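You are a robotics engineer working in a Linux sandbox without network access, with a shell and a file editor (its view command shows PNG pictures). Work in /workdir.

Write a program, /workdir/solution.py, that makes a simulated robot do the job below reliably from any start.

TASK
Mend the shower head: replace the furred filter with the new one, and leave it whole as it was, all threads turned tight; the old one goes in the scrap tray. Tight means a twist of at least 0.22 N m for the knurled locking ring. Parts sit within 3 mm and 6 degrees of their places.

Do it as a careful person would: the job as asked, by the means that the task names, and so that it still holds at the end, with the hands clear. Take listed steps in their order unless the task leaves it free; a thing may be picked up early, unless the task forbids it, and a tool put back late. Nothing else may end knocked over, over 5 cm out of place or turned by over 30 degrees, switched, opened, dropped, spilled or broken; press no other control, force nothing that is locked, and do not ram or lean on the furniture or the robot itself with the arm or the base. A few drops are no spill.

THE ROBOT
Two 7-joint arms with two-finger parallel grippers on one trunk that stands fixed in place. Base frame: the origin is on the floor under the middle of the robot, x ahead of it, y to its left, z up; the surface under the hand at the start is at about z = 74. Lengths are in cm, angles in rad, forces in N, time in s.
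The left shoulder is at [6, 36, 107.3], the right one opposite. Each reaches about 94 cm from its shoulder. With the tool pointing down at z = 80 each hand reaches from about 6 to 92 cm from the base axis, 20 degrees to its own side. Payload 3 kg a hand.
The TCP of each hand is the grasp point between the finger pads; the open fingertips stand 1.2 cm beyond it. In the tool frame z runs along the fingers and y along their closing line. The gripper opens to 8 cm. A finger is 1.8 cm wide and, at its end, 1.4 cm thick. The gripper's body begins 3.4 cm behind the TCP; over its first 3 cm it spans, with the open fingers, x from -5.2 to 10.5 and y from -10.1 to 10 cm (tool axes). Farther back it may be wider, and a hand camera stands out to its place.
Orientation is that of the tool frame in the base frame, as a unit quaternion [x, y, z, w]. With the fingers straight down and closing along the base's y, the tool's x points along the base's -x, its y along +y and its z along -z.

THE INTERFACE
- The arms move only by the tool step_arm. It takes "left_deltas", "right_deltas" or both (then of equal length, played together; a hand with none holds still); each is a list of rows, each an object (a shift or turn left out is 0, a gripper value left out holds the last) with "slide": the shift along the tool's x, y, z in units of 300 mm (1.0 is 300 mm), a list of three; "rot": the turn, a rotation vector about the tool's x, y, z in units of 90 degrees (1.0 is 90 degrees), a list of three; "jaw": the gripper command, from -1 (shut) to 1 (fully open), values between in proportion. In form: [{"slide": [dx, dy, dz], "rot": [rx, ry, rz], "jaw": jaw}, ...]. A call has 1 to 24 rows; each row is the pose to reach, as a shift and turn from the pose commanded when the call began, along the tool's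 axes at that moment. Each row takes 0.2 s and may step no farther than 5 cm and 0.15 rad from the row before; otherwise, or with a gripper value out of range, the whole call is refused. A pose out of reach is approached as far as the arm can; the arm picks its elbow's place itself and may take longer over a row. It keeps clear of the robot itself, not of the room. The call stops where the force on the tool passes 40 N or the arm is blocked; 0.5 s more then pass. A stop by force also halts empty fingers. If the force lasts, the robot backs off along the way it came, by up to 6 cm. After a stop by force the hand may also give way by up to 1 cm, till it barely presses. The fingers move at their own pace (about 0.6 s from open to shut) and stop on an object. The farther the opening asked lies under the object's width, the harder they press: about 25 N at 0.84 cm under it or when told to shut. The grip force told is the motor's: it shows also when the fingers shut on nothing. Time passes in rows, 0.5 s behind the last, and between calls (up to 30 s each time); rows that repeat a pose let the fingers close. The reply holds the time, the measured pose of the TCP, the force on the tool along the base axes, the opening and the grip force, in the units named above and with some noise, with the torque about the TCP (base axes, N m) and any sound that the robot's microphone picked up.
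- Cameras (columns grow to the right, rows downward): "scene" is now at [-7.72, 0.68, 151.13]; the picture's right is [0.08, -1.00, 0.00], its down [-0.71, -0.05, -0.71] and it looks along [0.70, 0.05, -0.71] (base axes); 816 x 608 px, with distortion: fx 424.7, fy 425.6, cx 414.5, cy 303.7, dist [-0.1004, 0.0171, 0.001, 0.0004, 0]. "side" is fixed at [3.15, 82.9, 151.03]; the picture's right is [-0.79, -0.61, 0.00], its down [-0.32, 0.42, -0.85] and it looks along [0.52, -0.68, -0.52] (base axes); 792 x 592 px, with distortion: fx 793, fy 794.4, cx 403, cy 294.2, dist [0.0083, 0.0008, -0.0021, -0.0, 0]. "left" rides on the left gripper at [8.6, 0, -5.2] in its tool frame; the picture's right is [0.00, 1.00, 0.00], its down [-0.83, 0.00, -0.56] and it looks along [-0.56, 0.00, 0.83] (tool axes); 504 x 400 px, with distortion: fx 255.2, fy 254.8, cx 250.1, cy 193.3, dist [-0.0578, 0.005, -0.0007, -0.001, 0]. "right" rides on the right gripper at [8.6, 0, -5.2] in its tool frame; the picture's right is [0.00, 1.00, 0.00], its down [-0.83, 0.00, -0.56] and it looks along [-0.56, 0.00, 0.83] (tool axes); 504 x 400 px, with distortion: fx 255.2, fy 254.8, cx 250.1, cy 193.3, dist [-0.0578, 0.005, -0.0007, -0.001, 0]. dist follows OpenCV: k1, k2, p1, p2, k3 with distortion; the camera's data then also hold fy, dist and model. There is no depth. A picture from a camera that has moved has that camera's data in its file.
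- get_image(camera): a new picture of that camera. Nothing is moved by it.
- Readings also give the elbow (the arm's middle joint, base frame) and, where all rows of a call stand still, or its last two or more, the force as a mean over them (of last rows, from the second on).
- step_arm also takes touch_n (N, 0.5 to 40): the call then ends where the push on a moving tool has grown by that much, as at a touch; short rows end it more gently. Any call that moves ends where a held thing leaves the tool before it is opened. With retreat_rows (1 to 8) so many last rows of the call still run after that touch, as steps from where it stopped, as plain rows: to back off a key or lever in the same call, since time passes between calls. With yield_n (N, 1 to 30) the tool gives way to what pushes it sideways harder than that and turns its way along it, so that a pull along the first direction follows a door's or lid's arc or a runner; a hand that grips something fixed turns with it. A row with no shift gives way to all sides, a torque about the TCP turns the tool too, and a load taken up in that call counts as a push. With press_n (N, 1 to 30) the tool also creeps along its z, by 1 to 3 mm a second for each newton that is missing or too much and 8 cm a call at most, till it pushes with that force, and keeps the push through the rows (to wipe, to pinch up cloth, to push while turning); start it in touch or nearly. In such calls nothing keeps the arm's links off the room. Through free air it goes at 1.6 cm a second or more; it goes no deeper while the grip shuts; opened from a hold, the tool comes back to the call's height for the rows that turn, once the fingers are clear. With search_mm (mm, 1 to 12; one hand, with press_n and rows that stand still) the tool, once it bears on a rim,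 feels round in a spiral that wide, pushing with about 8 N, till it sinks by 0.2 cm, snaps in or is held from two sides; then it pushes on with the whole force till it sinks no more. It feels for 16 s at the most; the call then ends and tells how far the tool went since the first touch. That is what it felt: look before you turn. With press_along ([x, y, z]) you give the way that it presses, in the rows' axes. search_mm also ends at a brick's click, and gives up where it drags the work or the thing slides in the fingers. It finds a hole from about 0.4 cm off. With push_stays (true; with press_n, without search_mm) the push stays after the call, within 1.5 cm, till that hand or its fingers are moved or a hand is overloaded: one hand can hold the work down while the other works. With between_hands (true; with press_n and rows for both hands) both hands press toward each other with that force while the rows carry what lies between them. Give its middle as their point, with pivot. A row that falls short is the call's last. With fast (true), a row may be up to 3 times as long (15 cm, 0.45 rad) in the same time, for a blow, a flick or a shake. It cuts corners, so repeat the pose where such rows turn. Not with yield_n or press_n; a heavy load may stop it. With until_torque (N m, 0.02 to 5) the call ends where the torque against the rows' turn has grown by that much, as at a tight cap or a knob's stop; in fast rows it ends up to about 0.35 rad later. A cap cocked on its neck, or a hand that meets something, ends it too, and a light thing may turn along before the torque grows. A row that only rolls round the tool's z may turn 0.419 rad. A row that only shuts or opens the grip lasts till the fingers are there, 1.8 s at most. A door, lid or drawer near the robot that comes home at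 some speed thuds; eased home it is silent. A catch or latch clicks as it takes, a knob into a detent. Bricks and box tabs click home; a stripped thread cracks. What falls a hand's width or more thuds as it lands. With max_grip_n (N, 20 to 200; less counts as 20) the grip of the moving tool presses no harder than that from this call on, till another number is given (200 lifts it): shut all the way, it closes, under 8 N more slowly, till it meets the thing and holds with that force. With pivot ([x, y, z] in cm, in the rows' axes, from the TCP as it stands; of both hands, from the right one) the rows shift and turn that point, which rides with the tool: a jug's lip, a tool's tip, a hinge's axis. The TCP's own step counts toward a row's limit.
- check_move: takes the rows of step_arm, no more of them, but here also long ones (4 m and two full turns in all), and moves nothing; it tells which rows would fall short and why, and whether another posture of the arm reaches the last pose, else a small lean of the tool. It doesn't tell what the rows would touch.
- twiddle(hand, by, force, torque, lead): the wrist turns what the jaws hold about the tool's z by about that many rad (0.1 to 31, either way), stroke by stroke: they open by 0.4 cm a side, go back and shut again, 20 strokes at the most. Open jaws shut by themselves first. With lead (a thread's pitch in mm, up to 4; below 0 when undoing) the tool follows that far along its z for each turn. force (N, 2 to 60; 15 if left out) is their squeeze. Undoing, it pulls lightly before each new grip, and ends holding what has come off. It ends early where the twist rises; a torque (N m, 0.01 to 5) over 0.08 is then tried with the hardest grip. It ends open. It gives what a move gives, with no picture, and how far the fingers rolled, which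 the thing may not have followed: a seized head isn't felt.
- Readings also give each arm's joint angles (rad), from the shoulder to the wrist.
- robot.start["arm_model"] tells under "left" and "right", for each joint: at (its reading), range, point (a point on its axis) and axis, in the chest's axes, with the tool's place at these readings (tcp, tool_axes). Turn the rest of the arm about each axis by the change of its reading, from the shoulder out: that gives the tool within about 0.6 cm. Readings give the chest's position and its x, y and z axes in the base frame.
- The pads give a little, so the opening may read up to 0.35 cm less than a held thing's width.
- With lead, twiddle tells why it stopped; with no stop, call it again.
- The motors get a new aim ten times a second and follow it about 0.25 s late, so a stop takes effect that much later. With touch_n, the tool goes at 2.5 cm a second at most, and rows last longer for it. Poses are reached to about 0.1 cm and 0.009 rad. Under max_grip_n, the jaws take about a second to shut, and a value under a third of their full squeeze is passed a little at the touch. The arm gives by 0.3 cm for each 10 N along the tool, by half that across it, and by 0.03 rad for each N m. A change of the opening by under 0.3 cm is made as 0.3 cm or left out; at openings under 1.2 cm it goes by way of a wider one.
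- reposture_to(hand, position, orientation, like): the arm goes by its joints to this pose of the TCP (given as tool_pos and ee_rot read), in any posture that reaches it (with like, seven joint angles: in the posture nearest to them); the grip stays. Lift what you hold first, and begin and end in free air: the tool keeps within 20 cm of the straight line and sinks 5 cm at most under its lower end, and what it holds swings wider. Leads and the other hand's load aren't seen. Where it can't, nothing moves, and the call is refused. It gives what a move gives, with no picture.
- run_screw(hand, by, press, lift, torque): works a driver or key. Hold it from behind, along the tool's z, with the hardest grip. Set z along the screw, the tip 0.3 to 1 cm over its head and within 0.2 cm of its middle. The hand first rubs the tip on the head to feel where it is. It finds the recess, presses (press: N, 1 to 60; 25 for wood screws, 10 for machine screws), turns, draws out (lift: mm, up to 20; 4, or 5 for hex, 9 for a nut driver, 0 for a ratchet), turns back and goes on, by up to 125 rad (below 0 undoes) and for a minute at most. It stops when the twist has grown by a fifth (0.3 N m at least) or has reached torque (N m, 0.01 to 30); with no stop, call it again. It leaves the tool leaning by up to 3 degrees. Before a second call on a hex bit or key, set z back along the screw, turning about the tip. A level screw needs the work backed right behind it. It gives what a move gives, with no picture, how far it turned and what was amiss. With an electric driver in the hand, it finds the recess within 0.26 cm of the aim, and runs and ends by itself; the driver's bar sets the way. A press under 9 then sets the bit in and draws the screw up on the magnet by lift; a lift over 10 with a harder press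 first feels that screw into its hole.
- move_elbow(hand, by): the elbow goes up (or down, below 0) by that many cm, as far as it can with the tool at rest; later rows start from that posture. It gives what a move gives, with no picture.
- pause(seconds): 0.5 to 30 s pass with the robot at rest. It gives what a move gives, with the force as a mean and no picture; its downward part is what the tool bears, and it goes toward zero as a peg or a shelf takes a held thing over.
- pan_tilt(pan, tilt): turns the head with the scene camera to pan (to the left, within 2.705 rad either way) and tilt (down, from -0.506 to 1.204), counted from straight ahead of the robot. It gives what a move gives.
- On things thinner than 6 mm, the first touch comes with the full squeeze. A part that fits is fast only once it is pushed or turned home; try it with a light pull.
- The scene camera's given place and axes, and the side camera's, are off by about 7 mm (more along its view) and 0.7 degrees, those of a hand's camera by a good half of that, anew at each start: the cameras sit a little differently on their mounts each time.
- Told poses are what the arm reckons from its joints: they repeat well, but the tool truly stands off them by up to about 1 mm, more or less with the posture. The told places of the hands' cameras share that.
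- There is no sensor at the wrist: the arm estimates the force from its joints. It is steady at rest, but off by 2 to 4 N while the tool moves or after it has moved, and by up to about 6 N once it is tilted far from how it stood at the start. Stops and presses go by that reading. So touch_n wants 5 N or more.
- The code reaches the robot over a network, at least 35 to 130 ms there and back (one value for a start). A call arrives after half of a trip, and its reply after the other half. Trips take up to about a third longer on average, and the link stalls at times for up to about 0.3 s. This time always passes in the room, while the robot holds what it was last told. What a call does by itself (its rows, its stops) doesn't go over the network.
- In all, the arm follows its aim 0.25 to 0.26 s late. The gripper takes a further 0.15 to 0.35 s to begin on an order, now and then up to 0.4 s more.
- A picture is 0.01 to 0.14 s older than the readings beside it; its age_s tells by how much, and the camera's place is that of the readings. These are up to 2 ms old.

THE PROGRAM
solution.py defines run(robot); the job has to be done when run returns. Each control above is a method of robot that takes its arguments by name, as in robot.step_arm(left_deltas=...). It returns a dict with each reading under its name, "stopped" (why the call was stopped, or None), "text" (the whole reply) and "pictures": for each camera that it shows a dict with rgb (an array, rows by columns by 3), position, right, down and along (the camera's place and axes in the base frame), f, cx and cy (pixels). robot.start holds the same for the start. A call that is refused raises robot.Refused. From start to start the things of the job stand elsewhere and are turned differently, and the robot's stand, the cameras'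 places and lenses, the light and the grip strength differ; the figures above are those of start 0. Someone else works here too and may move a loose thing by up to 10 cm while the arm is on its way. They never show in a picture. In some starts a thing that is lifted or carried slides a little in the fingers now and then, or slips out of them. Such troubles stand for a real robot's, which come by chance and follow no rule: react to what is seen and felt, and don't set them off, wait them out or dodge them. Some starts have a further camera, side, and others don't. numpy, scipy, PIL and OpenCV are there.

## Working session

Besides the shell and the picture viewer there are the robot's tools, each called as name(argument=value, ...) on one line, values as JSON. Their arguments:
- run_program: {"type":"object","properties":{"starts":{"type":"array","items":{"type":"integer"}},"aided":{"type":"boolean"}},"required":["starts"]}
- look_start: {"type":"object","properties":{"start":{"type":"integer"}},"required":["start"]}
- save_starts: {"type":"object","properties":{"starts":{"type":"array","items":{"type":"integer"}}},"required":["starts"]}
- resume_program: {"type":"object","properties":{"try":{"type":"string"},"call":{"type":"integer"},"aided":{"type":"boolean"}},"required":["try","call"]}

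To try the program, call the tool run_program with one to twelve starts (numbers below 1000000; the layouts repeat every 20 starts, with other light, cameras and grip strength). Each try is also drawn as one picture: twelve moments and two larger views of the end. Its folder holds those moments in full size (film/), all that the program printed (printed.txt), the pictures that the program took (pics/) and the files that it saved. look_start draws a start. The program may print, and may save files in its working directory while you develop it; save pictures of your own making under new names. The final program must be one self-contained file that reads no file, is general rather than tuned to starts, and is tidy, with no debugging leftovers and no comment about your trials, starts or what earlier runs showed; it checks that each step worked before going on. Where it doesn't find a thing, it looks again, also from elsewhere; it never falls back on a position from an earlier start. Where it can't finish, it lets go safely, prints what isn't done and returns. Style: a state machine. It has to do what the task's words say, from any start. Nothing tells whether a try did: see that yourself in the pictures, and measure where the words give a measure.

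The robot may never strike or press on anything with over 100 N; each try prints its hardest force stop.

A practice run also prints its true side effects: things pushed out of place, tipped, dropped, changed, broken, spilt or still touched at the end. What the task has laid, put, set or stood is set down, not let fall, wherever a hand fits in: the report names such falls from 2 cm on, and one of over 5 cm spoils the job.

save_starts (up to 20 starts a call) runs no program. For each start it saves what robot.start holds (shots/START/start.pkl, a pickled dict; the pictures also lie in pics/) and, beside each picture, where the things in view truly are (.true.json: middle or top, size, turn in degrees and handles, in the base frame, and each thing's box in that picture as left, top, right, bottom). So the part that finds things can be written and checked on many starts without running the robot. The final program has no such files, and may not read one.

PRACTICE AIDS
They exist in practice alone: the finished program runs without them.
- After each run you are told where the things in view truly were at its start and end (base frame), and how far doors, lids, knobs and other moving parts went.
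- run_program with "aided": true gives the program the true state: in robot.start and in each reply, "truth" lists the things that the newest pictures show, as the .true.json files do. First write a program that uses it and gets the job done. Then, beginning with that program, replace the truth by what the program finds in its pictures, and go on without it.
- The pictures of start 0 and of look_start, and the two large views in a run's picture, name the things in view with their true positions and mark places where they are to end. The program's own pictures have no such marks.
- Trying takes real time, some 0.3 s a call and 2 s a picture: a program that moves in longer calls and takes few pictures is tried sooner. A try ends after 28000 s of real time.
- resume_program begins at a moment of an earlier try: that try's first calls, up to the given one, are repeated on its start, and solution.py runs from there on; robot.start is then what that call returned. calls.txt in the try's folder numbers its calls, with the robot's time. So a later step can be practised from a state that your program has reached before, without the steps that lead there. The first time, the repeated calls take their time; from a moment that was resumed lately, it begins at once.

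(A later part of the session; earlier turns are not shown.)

View /workdir/dev/b1.png

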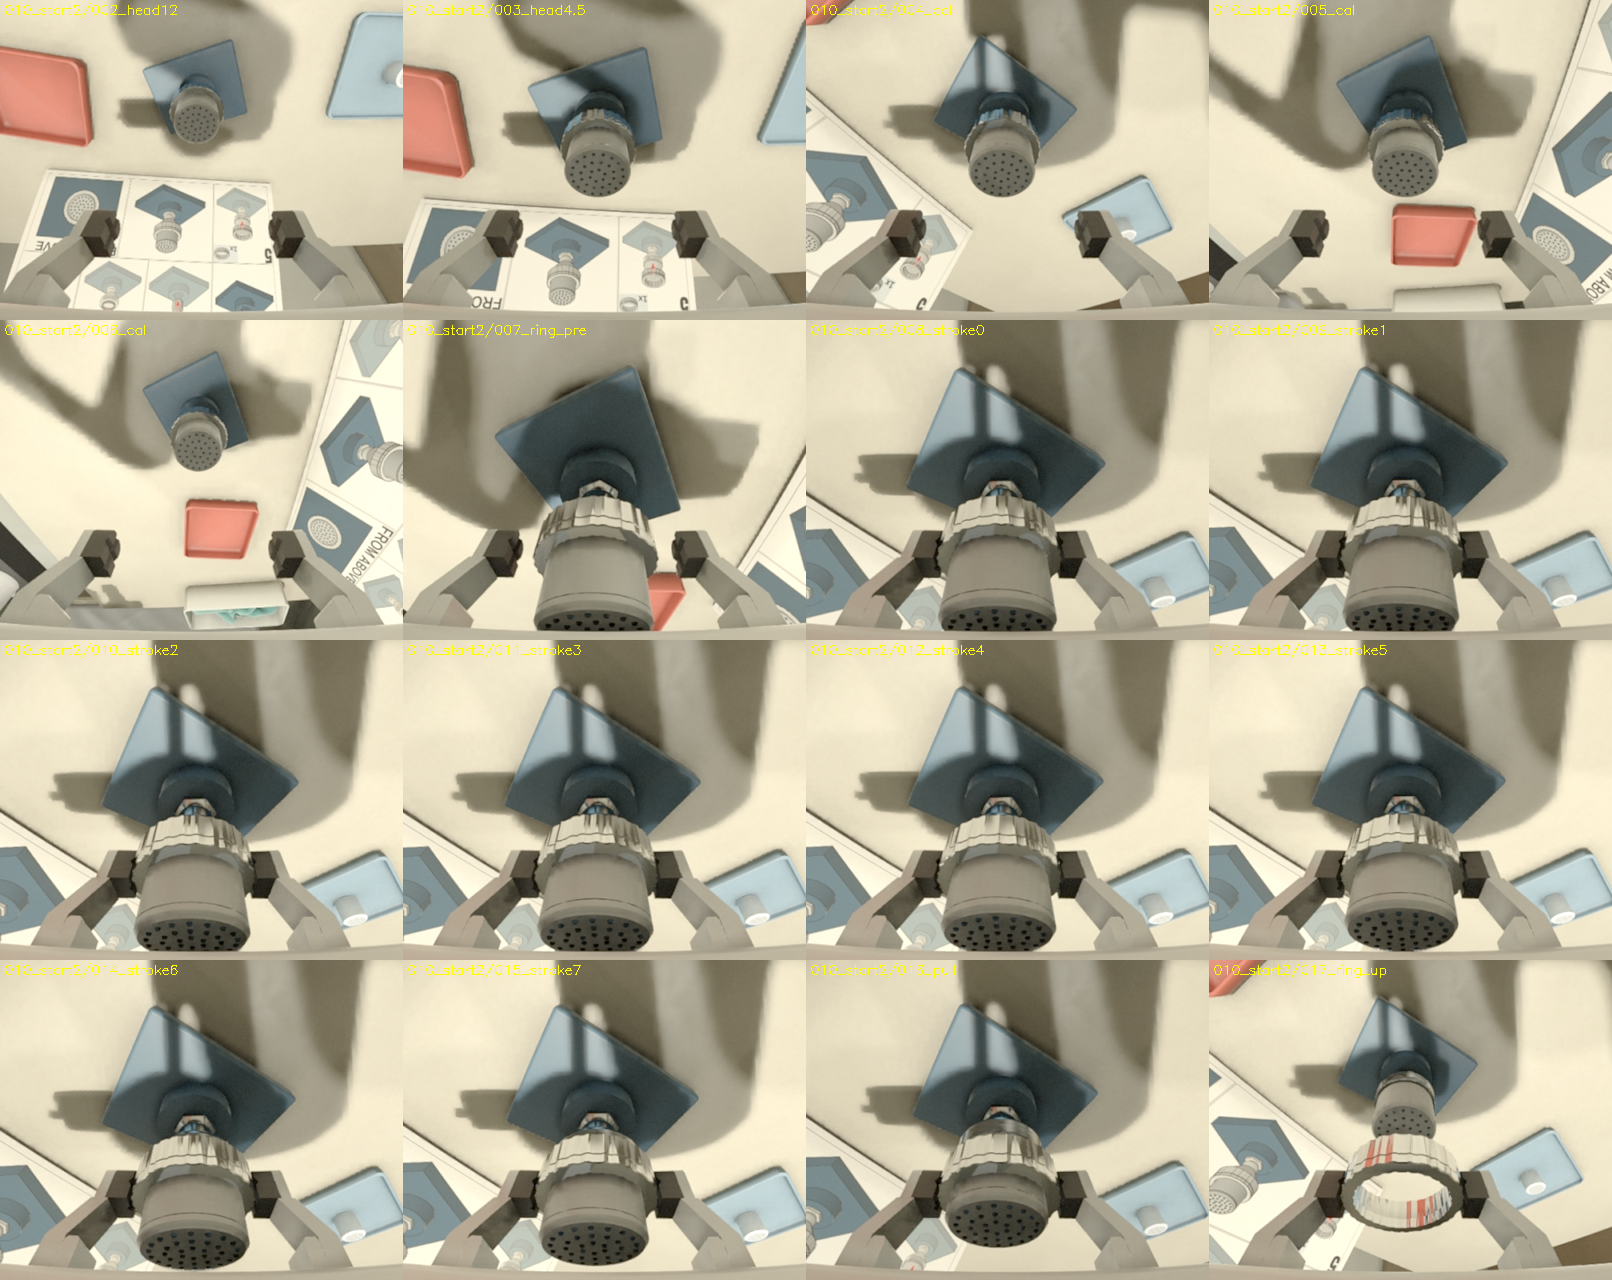

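View /workdir/dev/b2.png

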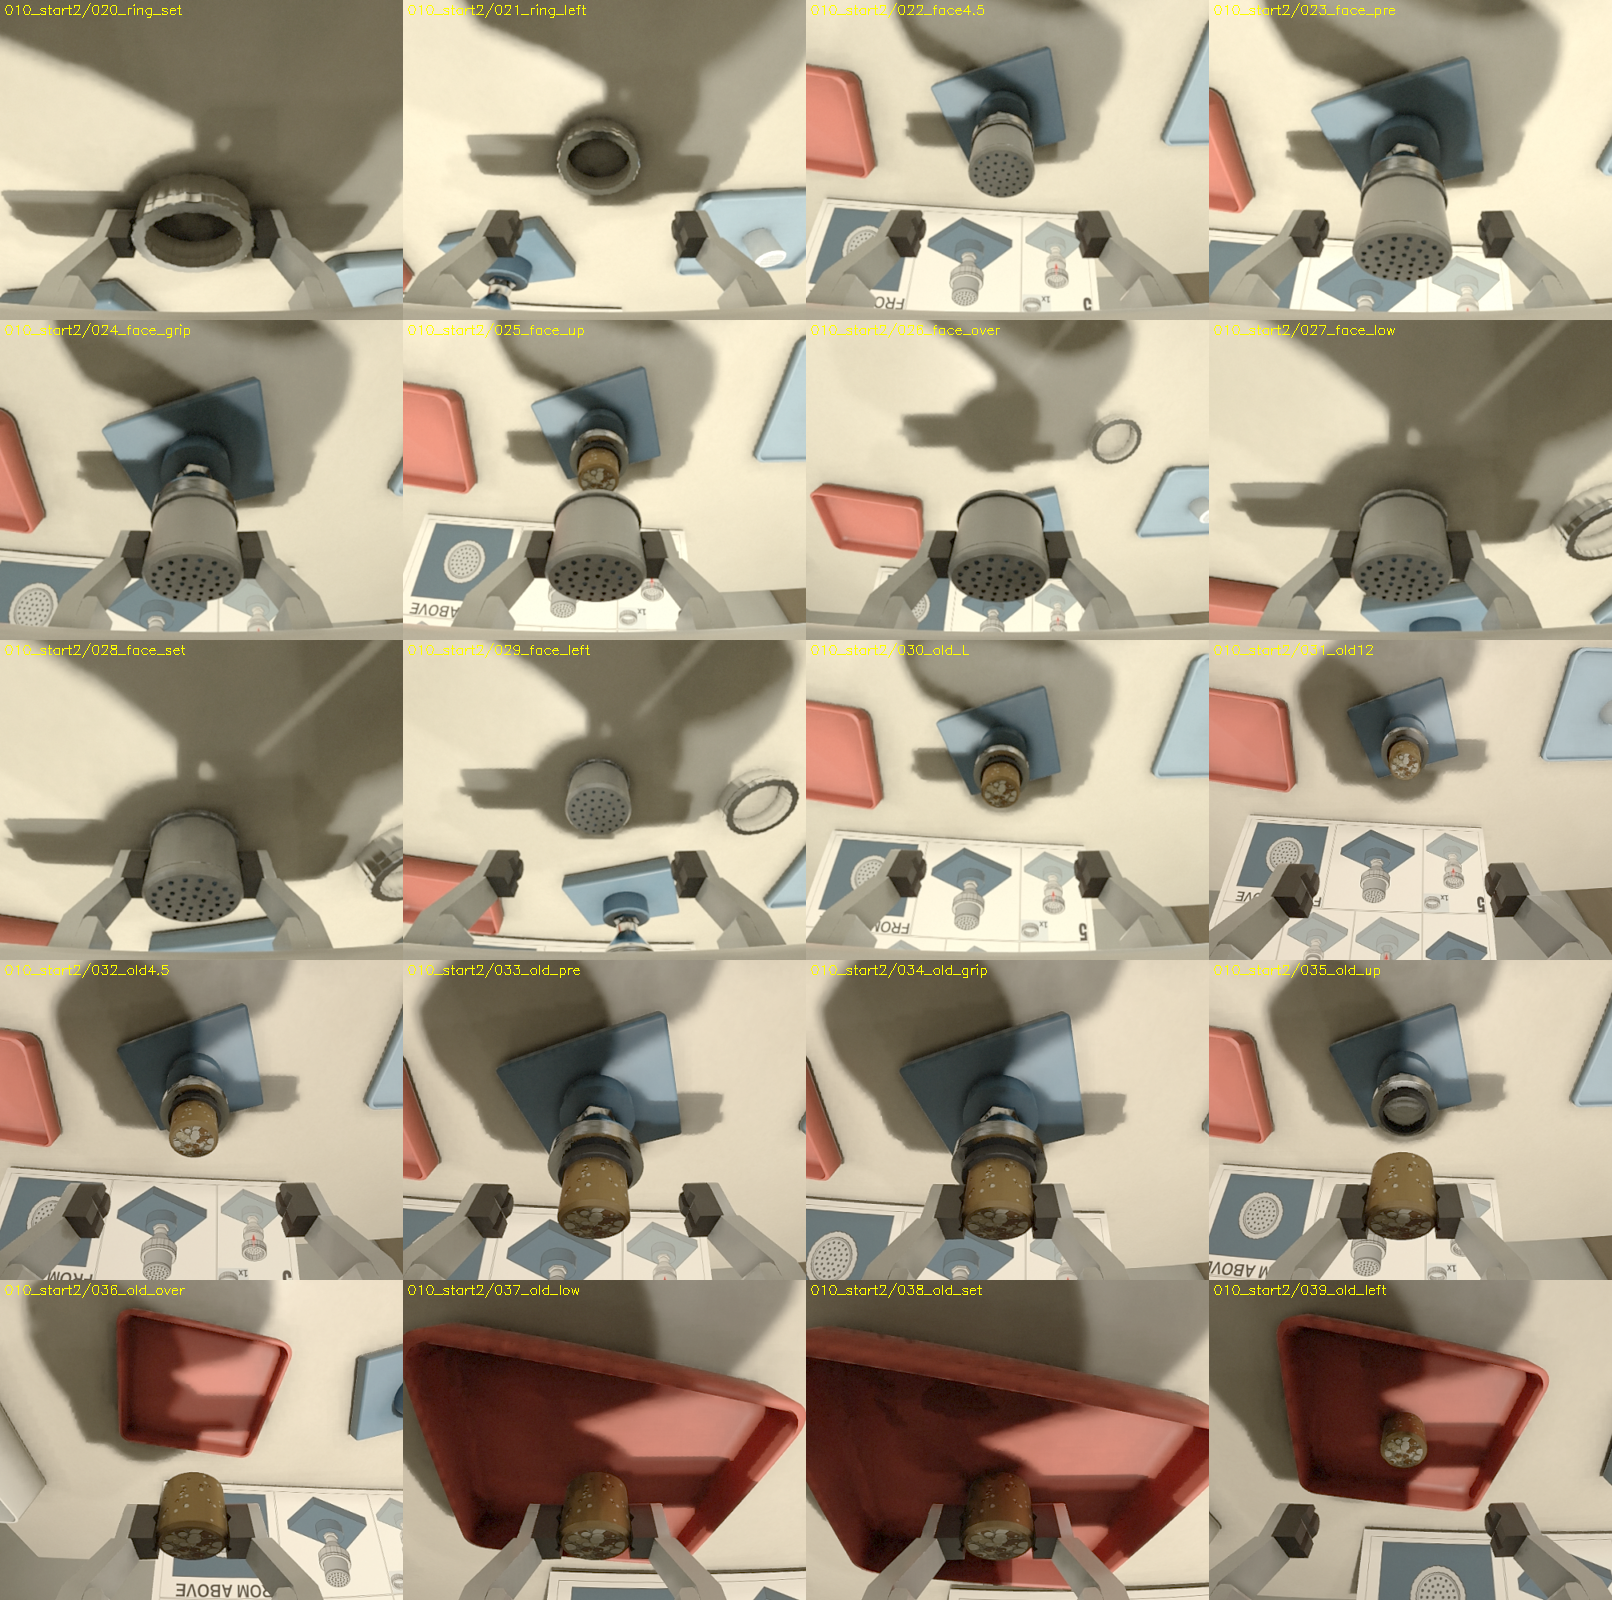

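View /workdir/dev/b3.png

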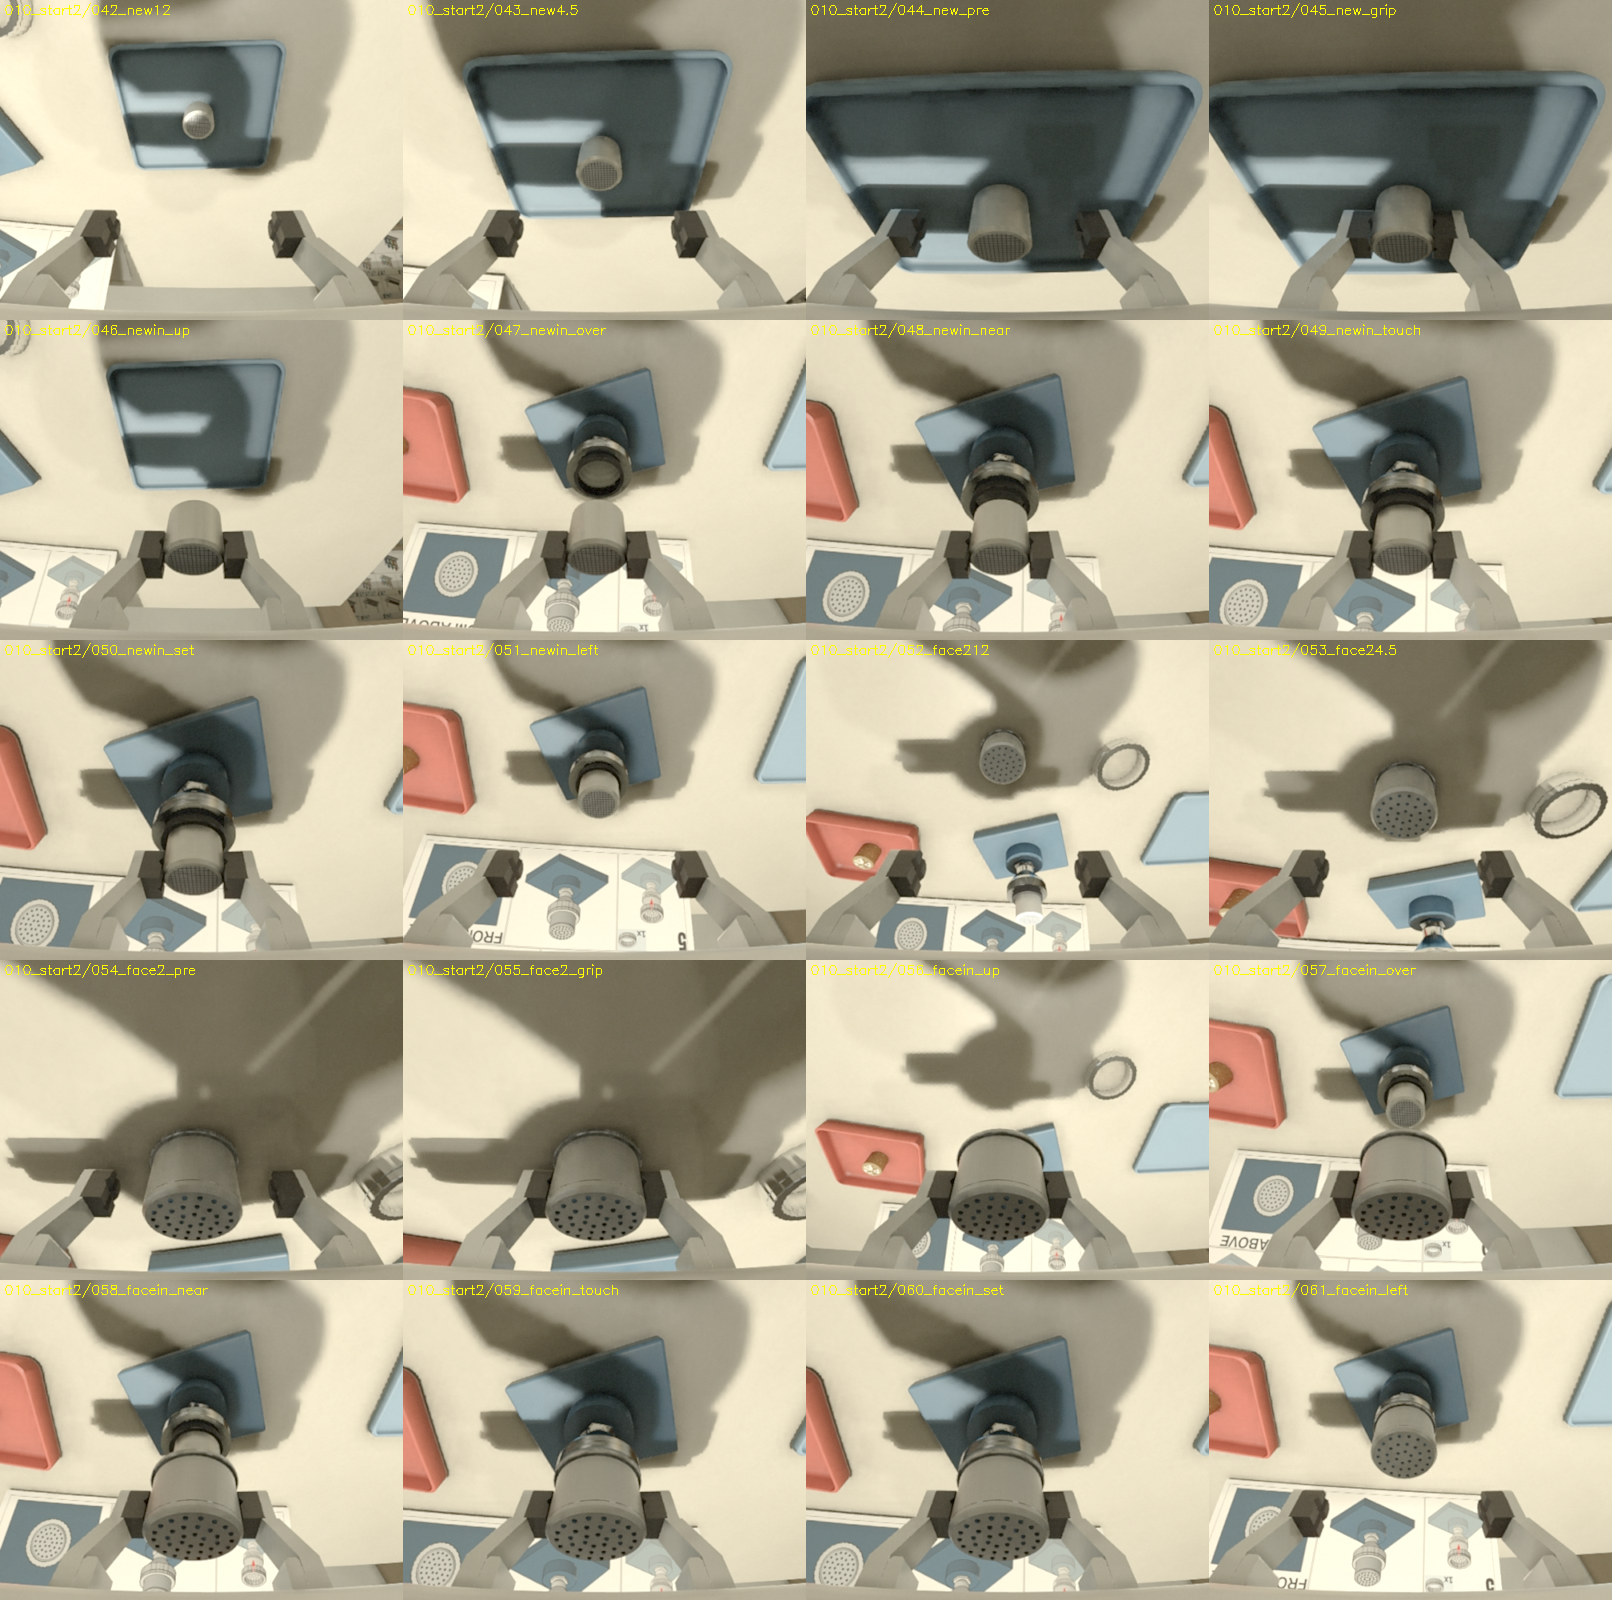

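View /workdir/dev/b4.png

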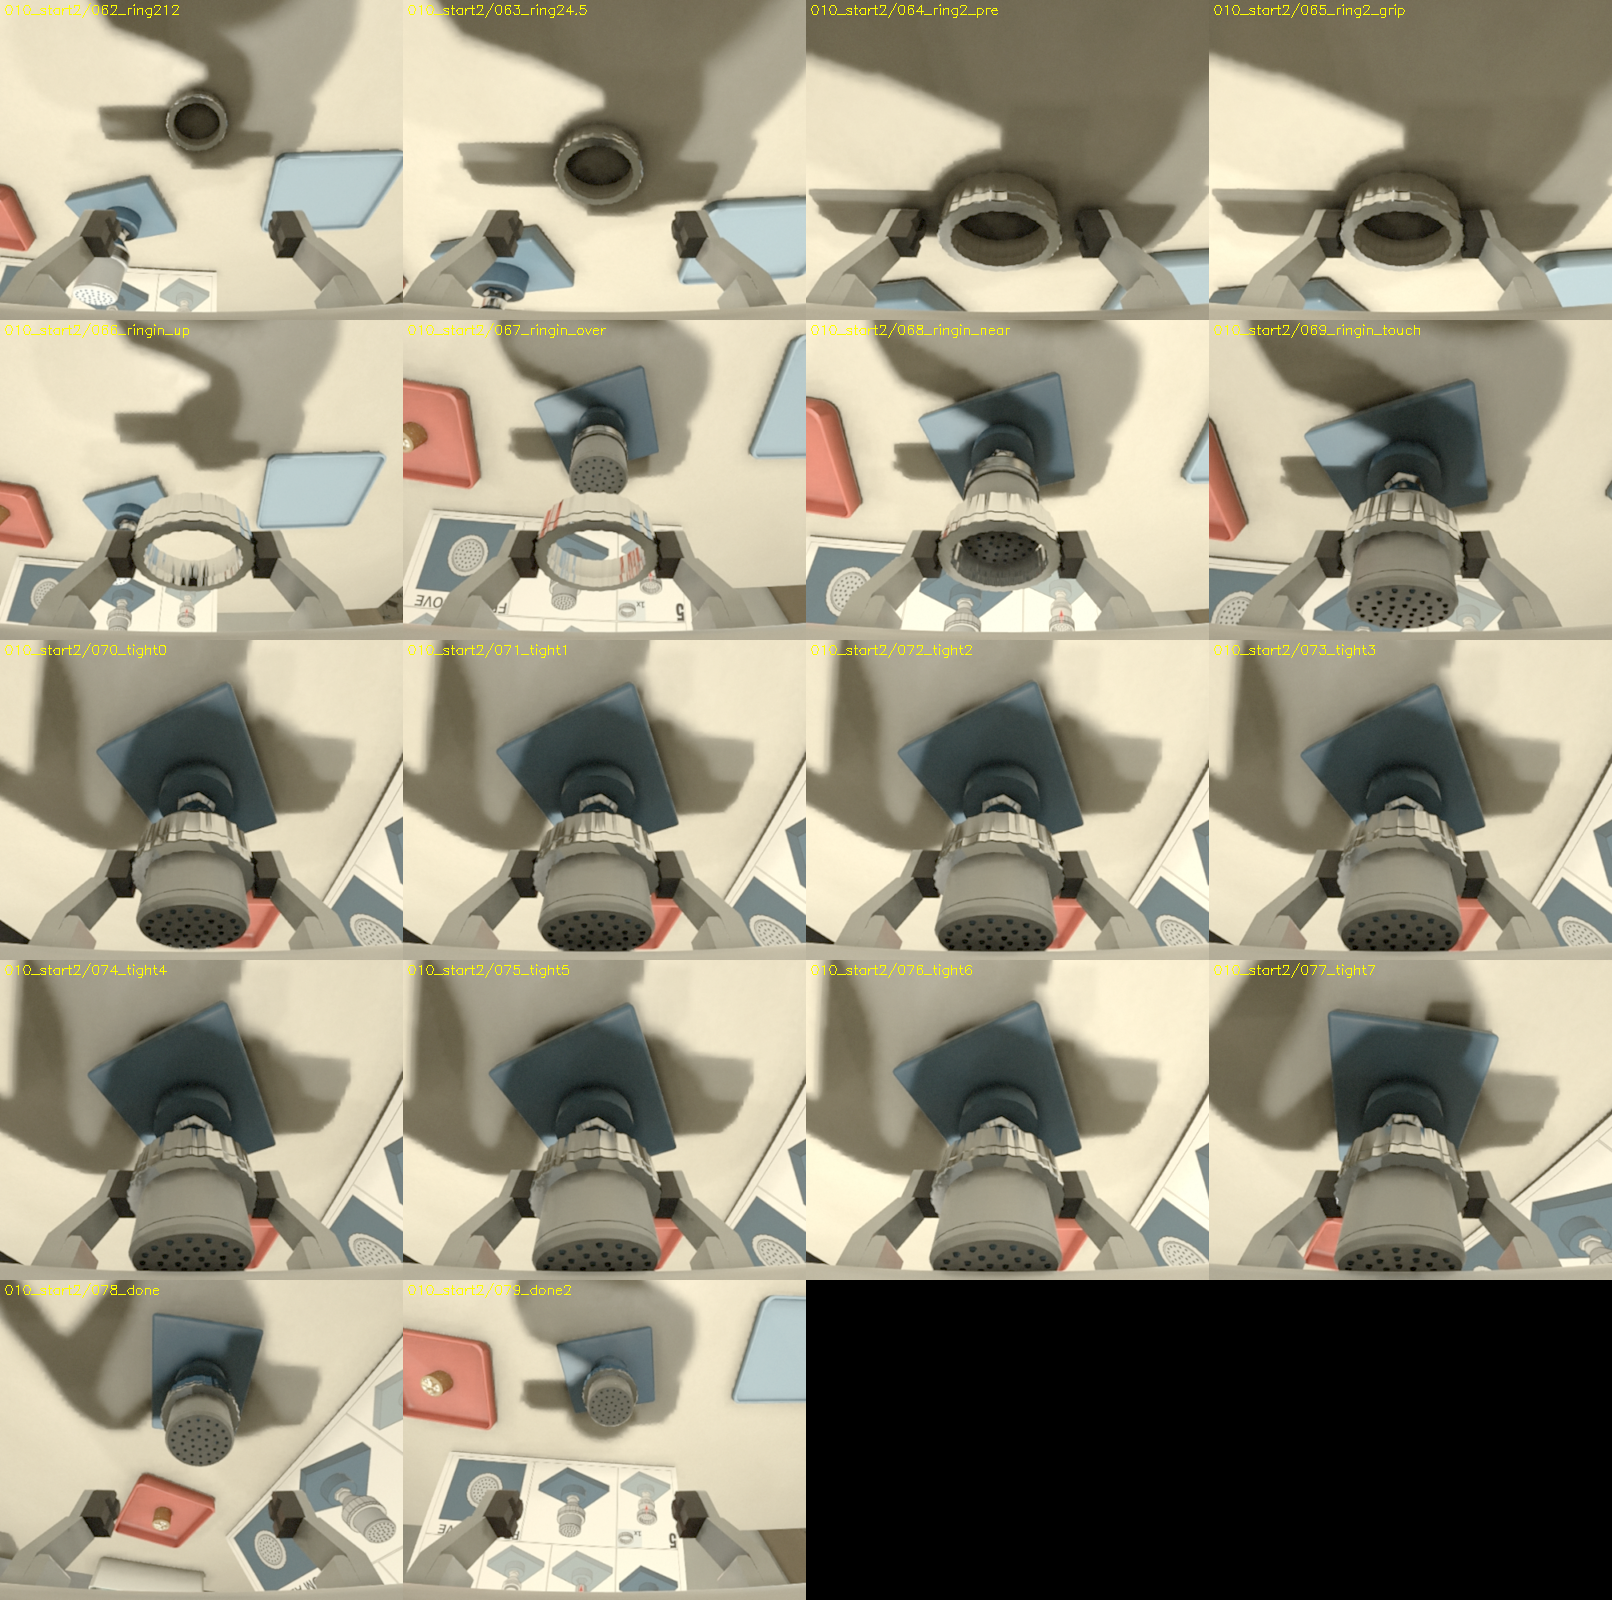

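```bash
cd /workdir; for s in 2 3; do sed -n '/ringin_over/,$p' runs/010_start$s/log.txt | cut -c1-330; echo; done; df -h /workdir | tail -1; du -sh runs/010_start2
```

```text
067_ringin_over left t 208.9 pos [71.17  4.02 91.97] yaw 0.002 F [-0.5 -1.2  0.1] M [ 0.   -0.11 -0.06] w 5.75 g 21.7
       holder [71.2, 4.0, 75.8] y-73 t0 | body [71.2, 4.0, 79.2] y-71 t0 | new [71.2, 4.0, 83.4] y-87 t0 | face [71.3, 3.9, 83.7] y-71 t0 | ring [71.1, 4.0, 91.4] y-33 t0 | fur [72.1, -19.4, 75.8] y-75 t0 | scr [72.0, -19.4, 75.2] y-101 t0 | spa [68.0, 31.2, 74.6] y-88 t0
068_ringin_near left t 210.0 pos [71.27  3.98 86.37] yaw 0.002 F [-2.  -0.6 -0.9] M [-0.03 -0.26 -0.17] w 5.75 g 21.7
       holder [71.2, 4.0, 75.8] y-73 t0 | body [71.2, 4.0, 79.2] y-71 t0 | new [71.2, 4.0, 83.4] y-87 t0 | face [71.3, 3.9, 83.7] y-71 t0 | ring [71.2, 4.0, 85.8] y-33 t0 | fur [72.1, -19.4, 75.8] y-75 t0 | scr [72.0, -19.4, 75.2] y-101 t0 | spa [68.0, 31.2, 74.6] y-88 t0
   >> 213.5 stopped in row 13 (left hand): the force on the tool changed by as much as was asked; the commanded pose now lies on the row's line, as far along as the tool got
069_ringin_touch left t 213.5 pos [71.28  3.99 83.11] yaw 0.002 F [ 0.6 -1.4  0.9] M [0.15 0.12 0.  ] w 5.75 g 21.5
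       holder [71.2, 4.0, 75.8] y-73 t0 | body [71.2, 4.0, 79.2] y-73 t0 | new [71.3, 4.0, 83.4] y-87 t0 | face [71.3, 4.0, 83.7] y-72 t0 | ring [71.2, 4.0, 82.5] y-33 t0 | fur [72.1, -19.4, 75.8] y-75 t0 | scr [72.0, -19.4, 75.2] y-101 t0 | spa [68.0, 31.2, 74.6] y-88 t0
070_tight0 left t 217.1 pos [71.22  3.9  83.07] yaw -1.708 F [-2.7 -2.4  2.5] M [ 0.11 -0.23 -0.1 ] w 5.75 g 21.6
       holder [71.2, 4.0, 75.8] y-73 t0 | body [71.2, 4.0, 79.2] y-76 t0 | new [71.3, 4.0, 83.4] y-90 t0 | face [71.3, 4.0, 83.7] y-76 t0 | ring [71.2, 4.0, 82.5] y-131 t0 | fur [72.1, -19.4, 75.8] y-75 t0 | scr [72.0, -19.4, 75.2] y-101 t0 | spa [68.0, 31.2, 74.6] y-88 t0
turned 1.7100703904493428
071_tight1 left t 227.4 pos [71.21  3.87 82.85] yaw -1.692 F [-2.9 -4.2  4.5] M [ 0.08 -0.04 -0.08] w 5.72 g 36.3
       holder [71.2, 4.0, 75.8] y-73 t0 | body [71.2, 4.0, 79.2] y-75 t1 | new [71.3, 4.1, 83.4] y-90 t1 | face [71.3, 4.1, 83.7] y-75 t1 | ring [71.2, 4.0, 82.4] y83 t1 | fur [72.1, -19.4, 75.8] y-75 t0 | scr [72.0, -19.4, 75.2] y-101 t0 | spa [68.0, 31.2, 74.6] y-88 t0
turned 4.258269607790632
072_tight2 left t 239.6 pos [71.21  3.85 82.63] yaw -1.705 F [-0.3 -6.6  4.6] M [-0.23  0.14  0.1 ] w 5.75 g 37.0
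       holder [71.2, 4.0, 75.8] y-73 t0 | body [71.2, 4.0, 79.2] y-74 t2 | new [71.2, 4.2, 83.4] y-87 t2 | face [71.2, 4.2, 83.7] y-74 t2 | ring [71.2, 4.1, 82.3] y-61 t2 | fur [72.1, -19.4, 75.8] y-75 t0 | scr [72.0, -19.4, 75.2] y-101 t0 | spa [68.0, 31.2, 74.6] y-88 t0
turned 6.810352365185363
073_tight3 left t 250.0 pos [71.23  3.95 82.6 ] yaw -1.702 F [ 0.6 -7.9  4.7] M [-0.24  0.04 -0.05] w 5.62 g 37.2
       holder [71.2, 4.0, 75.8] y-73 t0 | body [71.2, 4.1, 79.3] y-72 t4 | new [71.2, 4.4, 83.5] y-86 t4 | face [71.3, 4.5, 83.8] y-72 t4 | ring [71.3, 4.3, 82.3] y155 t4 | fur [72.1, -19.4, 75.8] y-75 t0 | scr [72.0, -19.4, 75.2] y-101 t0 | spa [68.0, 31.2, 74.6] y-88 t0
turned 9.366699977951818
074_tight4 left t 260.5 pos [71.28  3.85 82.51] yaw -1.708 F [  0.8 -10.5   5.1] M [-0.09 -0.37 -0.14] w 5.56 g 36.8
       holder [71.2, 4.0, 75.8] y-73 t0 | body [71.3, 4.1, 79.3] y-72 t4 | new [71.3, 4.4, 83.5] y-87 t4 | face [71.3, 4.4, 83.8] y-75 t4 | ring [71.3, 4.3, 82.2] y7 t4 | fur [72.1, -19.4, 75.8] y-75 t0 | scr [72.0, -19.4, 75.2] y-101 t0 | spa [68.0, 31.2, 74.6] y-88 t0
turned 11.921654425270184
075_tight5 left t 270.8 pos [71.14  3.97 82.33] yaw -1.707 F [  1.6 -12.9   3.3] M [-0.11 -0.66 -0.02] w 5.59 g 36.4
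       holder [71.0, 4.0, 75.8] y-74 t0 | body [71.1, 4.2, 79.3] y-74 t4 | new [71.2, 4.5, 83.5] y-87 t4 | face [71.2, 4.6, 83.8] y-80 t4 | ring [71.2, 4.4, 82.1] y-141 t4 | fur [72.1, -19.4, 75.8] y-75 t0 | scr [72.0, -19.4, 75.2] y-101 t0 | spa [68.0, 31.2, 74.6] y-88 t0
turned 14.486060803383484
076_tight6 left t 281.1 pos [71.05  3.87 82.22] yaw -1.708 F [ -1.1 -13.6   4.7] M [-0.06 -0.13 -0.03] w 5.64 g 36.5
       holder [71.0, 4.1, 75.8] y-75 t0 | body [71.0, 4.2, 79.3] y-74 t4 | new [71.1, 4.6, 83.5] y-86 t4 | face [71.1, 4.6, 83.8] y-76 t4 | ring [71.1, 4.4, 82.0] y71 t4 | fur [72.1, -19.4, 75.8] y-75 t0 | scr [72.0, -19.4, 75.2] y-101 t0 | spa [68.0, 31.2, 74.6] y-88 t0
turned 17.043646617058645
   >> 291.9 stopped in row 18 (left hand): the torque grew by the amount asked; the commanded pose is now the measured one
077_tight7 left t 291.9 pos [71.29  4.23 82.21] yaw -1.263 F [ 5.1  0.9 -0.3] M [ 0.24 -0.03 -0.27] w 5.75 g 36.7
       holder [71.0, 4.8, 75.8] y-80 t0 | body [71.0, 4.9, 79.2] y-77 t1 | new [71.0, 4.9, 83.4] y-89 t1 | face [71.0, 4.9, 83.7] y-69 t1 | ring [71.0, 4.9, 82.0] y-43 t1 | fur [72.1, -19.4, 75.8] y-75 t0 | scr [72.0, -19.4, 75.2] y-101 t0 | spa [68.0, 31.2, 74.6] y-88 t0
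SLID
turned 19.16015564133444
078_done left t 295.1 pos [71.08  3.83 90.05] yaw -1.264 F [ 1.3 -0.4 -1.8] M [-0.04  0.16 -0.21] w 7.99 g 0.0
       holder [71.0, 4.8, 75.8] y-80 t0 | body [71.0, 4.8, 79.2] y-77 t0 | new [71.0, 4.8, 83.4] y-89 t0 | face [71.0, 4.8, 83.7] y-70 t0 | ring [71.0, 4.8, 81.9] y-43 t0 | fur [72.1, -19.4, 75.8] y-75 t0 | scr [72.0, -19.4, 75.2] y-101 t0 | spa [68.0, 31.2, 74.6] y-88 t0
079_done2 left t 297.9 pos [71.12  3.91 96.97] yaw 0.002 F [ 1.2 -1.7 -0.5] M [ 0.19  0.01 -0.14] w 7.99 g 0.1
       holder [71.0, 4.8, 75.8] y-80 t0 | body [71.0, 4.8, 79.2] y-77 t0 | new [71.0, 4.8, 83.4] y-89 t0 | face [71.0, 4.8, 83.7] y-70 t0 | ring [71.0, 4.8, 81.9] y-43 t0 | fur [72.1, -19.4, 75.8] y-75 t0 | scr [72.0, -19.4, 75.2] y-101 t0 | spa [68.0, 31.2, 74.6] y-88 t0
080_end left t 301.4 pos [ 42.07  41.99 104.04] yaw -0.004 F [ 0.7 -0.5  0.8] M [-0.02 -0.06 -0.09] w 7.99 g 0.0
       holder [71.0, 4.8, 75.8] y-80 t0 | body [71.0, 4.8, 79.2] y-77 t0 | new [71.0, 4.8, 83.4] y-89 t0 | face [71.0, 4.8, 83.7] y-70 t0 | ring [71.0, 4.8, 81.9] y-43 t0 | fur [72.1, -19.4, 75.8] y-75 t0 | spa [68.0, 31.2, 74.6] y-88 t0

067_ringin_over left t 207.4 pos [63.67 -4.19 92.04] yaw -0.002 F [-0.6  1.   0.2] M [ 0.01  0.07 -0.02] w 5.71 g 25.0
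       holder [63.7, -4.2, 75.8] y-97 t0 | body [63.7, -4.2, 79.2] y-97 t0 | new [63.7, -4.2, 83.4] y-79 t0 | face [63.7, -4.2, 83.7] y-92 t0 | ring [63.7, -4.3, 91.4] y-55 t0 | fur [68.0, -33.5, 75.8] y-96 t0 | spa [62.6, 16.6, 74.6] y-74 t0 | scr [68.0, -33.5, 75.2] y-73 t0
068_ringin_near left t 208.5 pos [63.71 -4.08 86.42] yaw -0.004 F [-0.8 -1.3  0. ] M [ 0.34 -0.15  0.07] w 5.71 g 25.1
       holder [63.7, -4.2, 75.8] y-97 t0 | body [63.7, -4.2, 79.2] y-97 t0 | new [63.7, -4.2, 83.4] y-79 t0 | face [63.7, -4.2, 83.7] y-92 t0 | ring [63.8, -4.1, 85.8] y-55 t0 | fur [68.0, -33.5, 75.8] y-96 t0 | spa [62.6, 16.6, 74.6] y-74 t0 | scr [68.0, -33.5, 75.2] y-73 t0
   >> 212.0 stopped in row 13 (left hand): the force on the tool changed by as much as was asked; the commanded pose now lies on the row's line, as far along as the tool got
069_ringin_touch left t 212.0 pos [63.71 -4.1  83.45] yaw -0.004 F [-1.4  0.2 -0.7] M [-0.03 -0.12 -0.1 ] w 5.71 g 25.0
       holder [63.7, -4.2, 75.8] y-97 t0 | body [63.7, -4.2, 79.2] y-97 t0 | new [63.7, -4.2, 83.4] y-79 t0 | face [63.8, -4.2, 83.7] y-90 t0 | ring [63.7, -4.2, 82.8] y-54 t3 | fur [68.0, -33.5, 75.8] y-96 t0 | spa [62.6, 16.6, 74.6] y-74 t0 | scr [68.0, -33.5, 75.2] y-73 t0
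SLID
   >> 229.5 the left tool went since the first touch: [-0.13, -0.06, -0.19]
070_ringin_search left t 229.5 pos [63.6  -4.22 82.96] yaw -0.044 F [5.3 1.9 8.1] M [ 0.1   0.05 -0.18] w 5.59 g 21.0
       holder [63.7, -4.2, 75.8] y-97 t0 | body [63.7, -4.2, 79.2] y-94 t1 | new [63.5, -4.2, 83.4] y-75 t1 | face [63.6, -4.2, 83.7] y-87 t1 | ring [63.6, -4.2, 82.5] y-50 t1 | fur [68.0, -33.5, 75.8] y-96 t0 | spa [62.6, 16.6, 74.6] y-74 t0 | scr [68.0, -33.5, 75.2] y-73 t0
SLID
071_tight0 left t 234.4 pos [63.67 -4.07 82.9 ] yaw -1.712 F [4.8 1.  3.4] M [ 0.16 -0.59 -0.04] w 5.58 g 20.4
       holder [63.7, -4.2, 75.8] y-97 t0 | body [63.7, -4.2, 79.2] y-97 t1 | new [63.6, -4.2, 83.4] y-78 t1 | face [63.7, -4.2, 83.7] y-90 t1 | ring [63.6, -4.2, 82.5] y-144 t1 | fur [68.0, -33.5, 75.8] y-96 t0 | spa [62.6, 16.6, 74.6] y-74 t0 | scr [68.0, -33.5, 75.2] y-73 t0
turned 1.6684078519847356
072_tight1 left t 244.3 pos [63.74 -3.99 82.75] yaw -1.705 F [3.4 4.8 5.2] M [-0.01 -0.34  0.01] w 5.58 g 31.7
       holder [63.7, -4.2, 75.8] y-97 t0 | body [63.7, -4.3, 79.2] y-97 t1 | new [63.6, -4.3, 83.4] y-79 t1 | face [63.6, -4.3, 83.7] y-91 t1 | ring [63.7, -4.4, 82.4] y69 t1 | fur [68.0, -33.5, 75.8] y-96 t0 | spa [62.6, 16.6, 74.6] y-74 t0 | scr [68.0, -33.5, 75.2] y-73 t0
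SLID
turned 4.220429726790152
073_tight2 left t 254.3 pos [63.68 -4.02 82.59] yaw -1.702 F [4.6 9.9 3.6] M [ 0.22 -0.05  0.07] w 5.68 g 31.9
       holder [63.7, -4.2, 75.8] y-97 t0 | body [63.6, -4.4, 79.3] y-97 t4 | new [63.5, -4.6, 83.5] y-80 t4 | face [63.5, -4.6, 83.8] y-91 t4 | ring [63.6, -4.6, 82.4] y-78 t4 | fur [68.0, -33.5, 75.8] y-96 t0 | spa [62.6, 16.6, 74.6] y-74 t0 | scr [68.0, -33.5, 75.2] y-73 t0
SLID
turned 6.772256589111745
074_tight3 left t 264.3 pos [63.8  -4.07 82.74] yaw -1.698 F [ 3.6 10.7  3.2] M [ 0.17 -0.05 -0.1 ] w 5.63 g 30.4
       holder [63.8, -4.4, 75.8] y-98 t0 | body [63.7, -4.6, 79.3] y-98 t4 | new [63.7, -4.8, 83.5] y-81 t4 | face [63.7, -4.8, 83.8] y-91 t4 | ring [63.7, -4.8, 82.3] y134 t4 | fur [68.0, -33.5, 75.8] y-96 t0 | spa [62.6, 16.6, 74.6] y-74 t0 | scr [68.0, -33.5, 75.2] y-73 t0
SLID
turned 9.315315210605764
075_tight4 left t 274.9 pos [63.76 -4.14 82.63] yaw -1.697 F [6.2 8.9 2.4] M [ 0.07 -0.41 -0.06] w 5.68 g 30.6
       holder [63.8, -4.6, 75.8] y-99 t0 | body [63.7, -4.8, 79.3] y-99 t4 | new [63.6, -5.0, 83.5] y-76 t4 | face [63.6, -5.0, 83.8] y-90 t4 | ring [63.7, -5.0, 82.2] y-12 t4 | fur [68.0, -33.5, 75.8] y-96 t0 | spa [62.6, 16.6, 74.6] y-74 t0 | scr [68.0, -33.5, 75.2] y-73 t0
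turned 11.85519708586426
076_tight5 left t 285.4 pos [63.82 -4.21 82.57] yaw -1.698 F [9.6 7.2 3.4] M [0.41 0.05 0.05] w 5.64 g 30.3
       holder [63.8, -4.6, 75.8] y-99 t0 | body [63.7, -4.8, 79.3] y-99 t4 | new [63.6, -5.1, 83.5] y-72 t4 | face [63.6, -5.1, 83.8] y-92 t4 | ring [63.7, -5.0, 82.1] y-151 t4 | fur [68.0, -33.5, 75.8] y-96 t0 | spa [62.6, 16.6, 74.6] y-74 t0 | scr [68.0, -33.5, 75.2] y-73 t0
turned 14.389328358100942
077_tight6 left t 296.1 pos [63.75 -4.29 82.43] yaw -1.698 F [10.6  7.8  1.5] M [ 0.08 -0.46 -0.02] w 5.56 g 31.1
       holder [63.7, -4.7, 75.8] y-99 t0 | body [63.7, -4.8, 79.3] y-99 t4 | new [63.5, -5.0, 83.5] y-77 t4 | face [63.5, -5.0, 83.8] y-92 t4 | ring [63.6, -5.0, 82.0] y67 t4 | fur [68.0, -33.5, 75.8] y-96 t0 | spa [62.6, 16.6, 74.6] y-74 t0 | scr [68.0, -33.5, 75.2] y-73 t0
turned 16.92791524508392
   >> 306.9 stopped in row 20 (left hand): the torque grew by the amount asked; the commanded pose is now the measured one
078_tight7 left t 306.9 pos [63.23 -4.63 82.27] yaw -1.599 F [0.4 0.9 0.7] M [ 0.13  0.1  -0.02] w 5.61 g 30.9
       holder [63.2, -5.2, 75.8] y-106 t0 | body [63.2, -5.3, 79.2] y-109 t1 | new [63.1, -5.4, 83.4] y-86 t1 | face [63.2, -5.3, 83.7] y-101 t1 | ring [63.2, -5.3, 81.9] y-73 t1 | fur [68.0, -33.5, 75.8] y-96 t0 | spa [62.6, 16.6, 74.6] y-74 t0 | scr [68.0, -33.5, 75.2] y-73 t0
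SLID
turned 19.367534614446683
079_done left t 309.6 pos [63.67 -4.22 89.98] yaw -1.602 F [-0.5 -0.4  0. ] M [ 0.2   0.   -0.11] w 8.01 g 0.1
       holder [63.2, -5.2, 75.8] y-106 t0 | body [63.2, -5.2, 79.2] y-108 t0 | new [63.2, -5.2, 83.4] y-85 t0 | face [63.1, -5.2, 83.7] y-100 t0 | ring [63.2, -5.2, 81.9] y-72 t0 | fur [68.0, -33.5, 75.8] y-96 t0 | spa [62.6, 16.6, 74.6] y-74 t0 | scr [68.0, -33.5, 75.2] y-73 t0
080_done2 left t 312.9 pos [63.72 -4.31 97.05] yaw -0.002 F [-0.5  0.3 -0.4] M [ 0.   -0.07 -0.05] w 8.01 g 0.2
       holder [63.2, -5.2, 75.8] y-106 t0 | body [63.2, -5.2, 79.2] y-108 t0 | new [63.2, -5.2, 83.4] y-85 t0 | face [63.1, -5.2, 83.7] y-100 t0 | ring [63.2, -5.2, 81.9] y-72 t0 | fur [68.0, -33.5, 75.8] y-96 t0 | spa [62.6, 16.6, 74.6] y-74 t0 | scr [68.0, -33.5, 75.2] y-73 t0
081_end left t 316.2 pos [ 42.05  41.96 104.07] yaw -0.0 F [ 1.1 -1.3  0.4] M [ 0.18 -0.07 -0.06] w 8.01 g 0.2
       holder [63.2, -5.2, 75.8] y-106 t0 | body [63.2, -5.2, 79.2] y-108 t0 | new [63.2, -5.2, 83.4] y-85 t0 | face [63.1, -5.2, 83.7] y-100 t0 | ring [63.2, -5.2, 81.9] y-72 t0 | fur [68.0, -33.5, 75.8] y-96 t0 | scr [68.0, -33.5, 75.2] y-73 t0 | spa [62.6, 16.6, 74.6] y-74 t0

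/dev/vda        252G  1.8G   80G   3% /
47M	runs/010_start2
```

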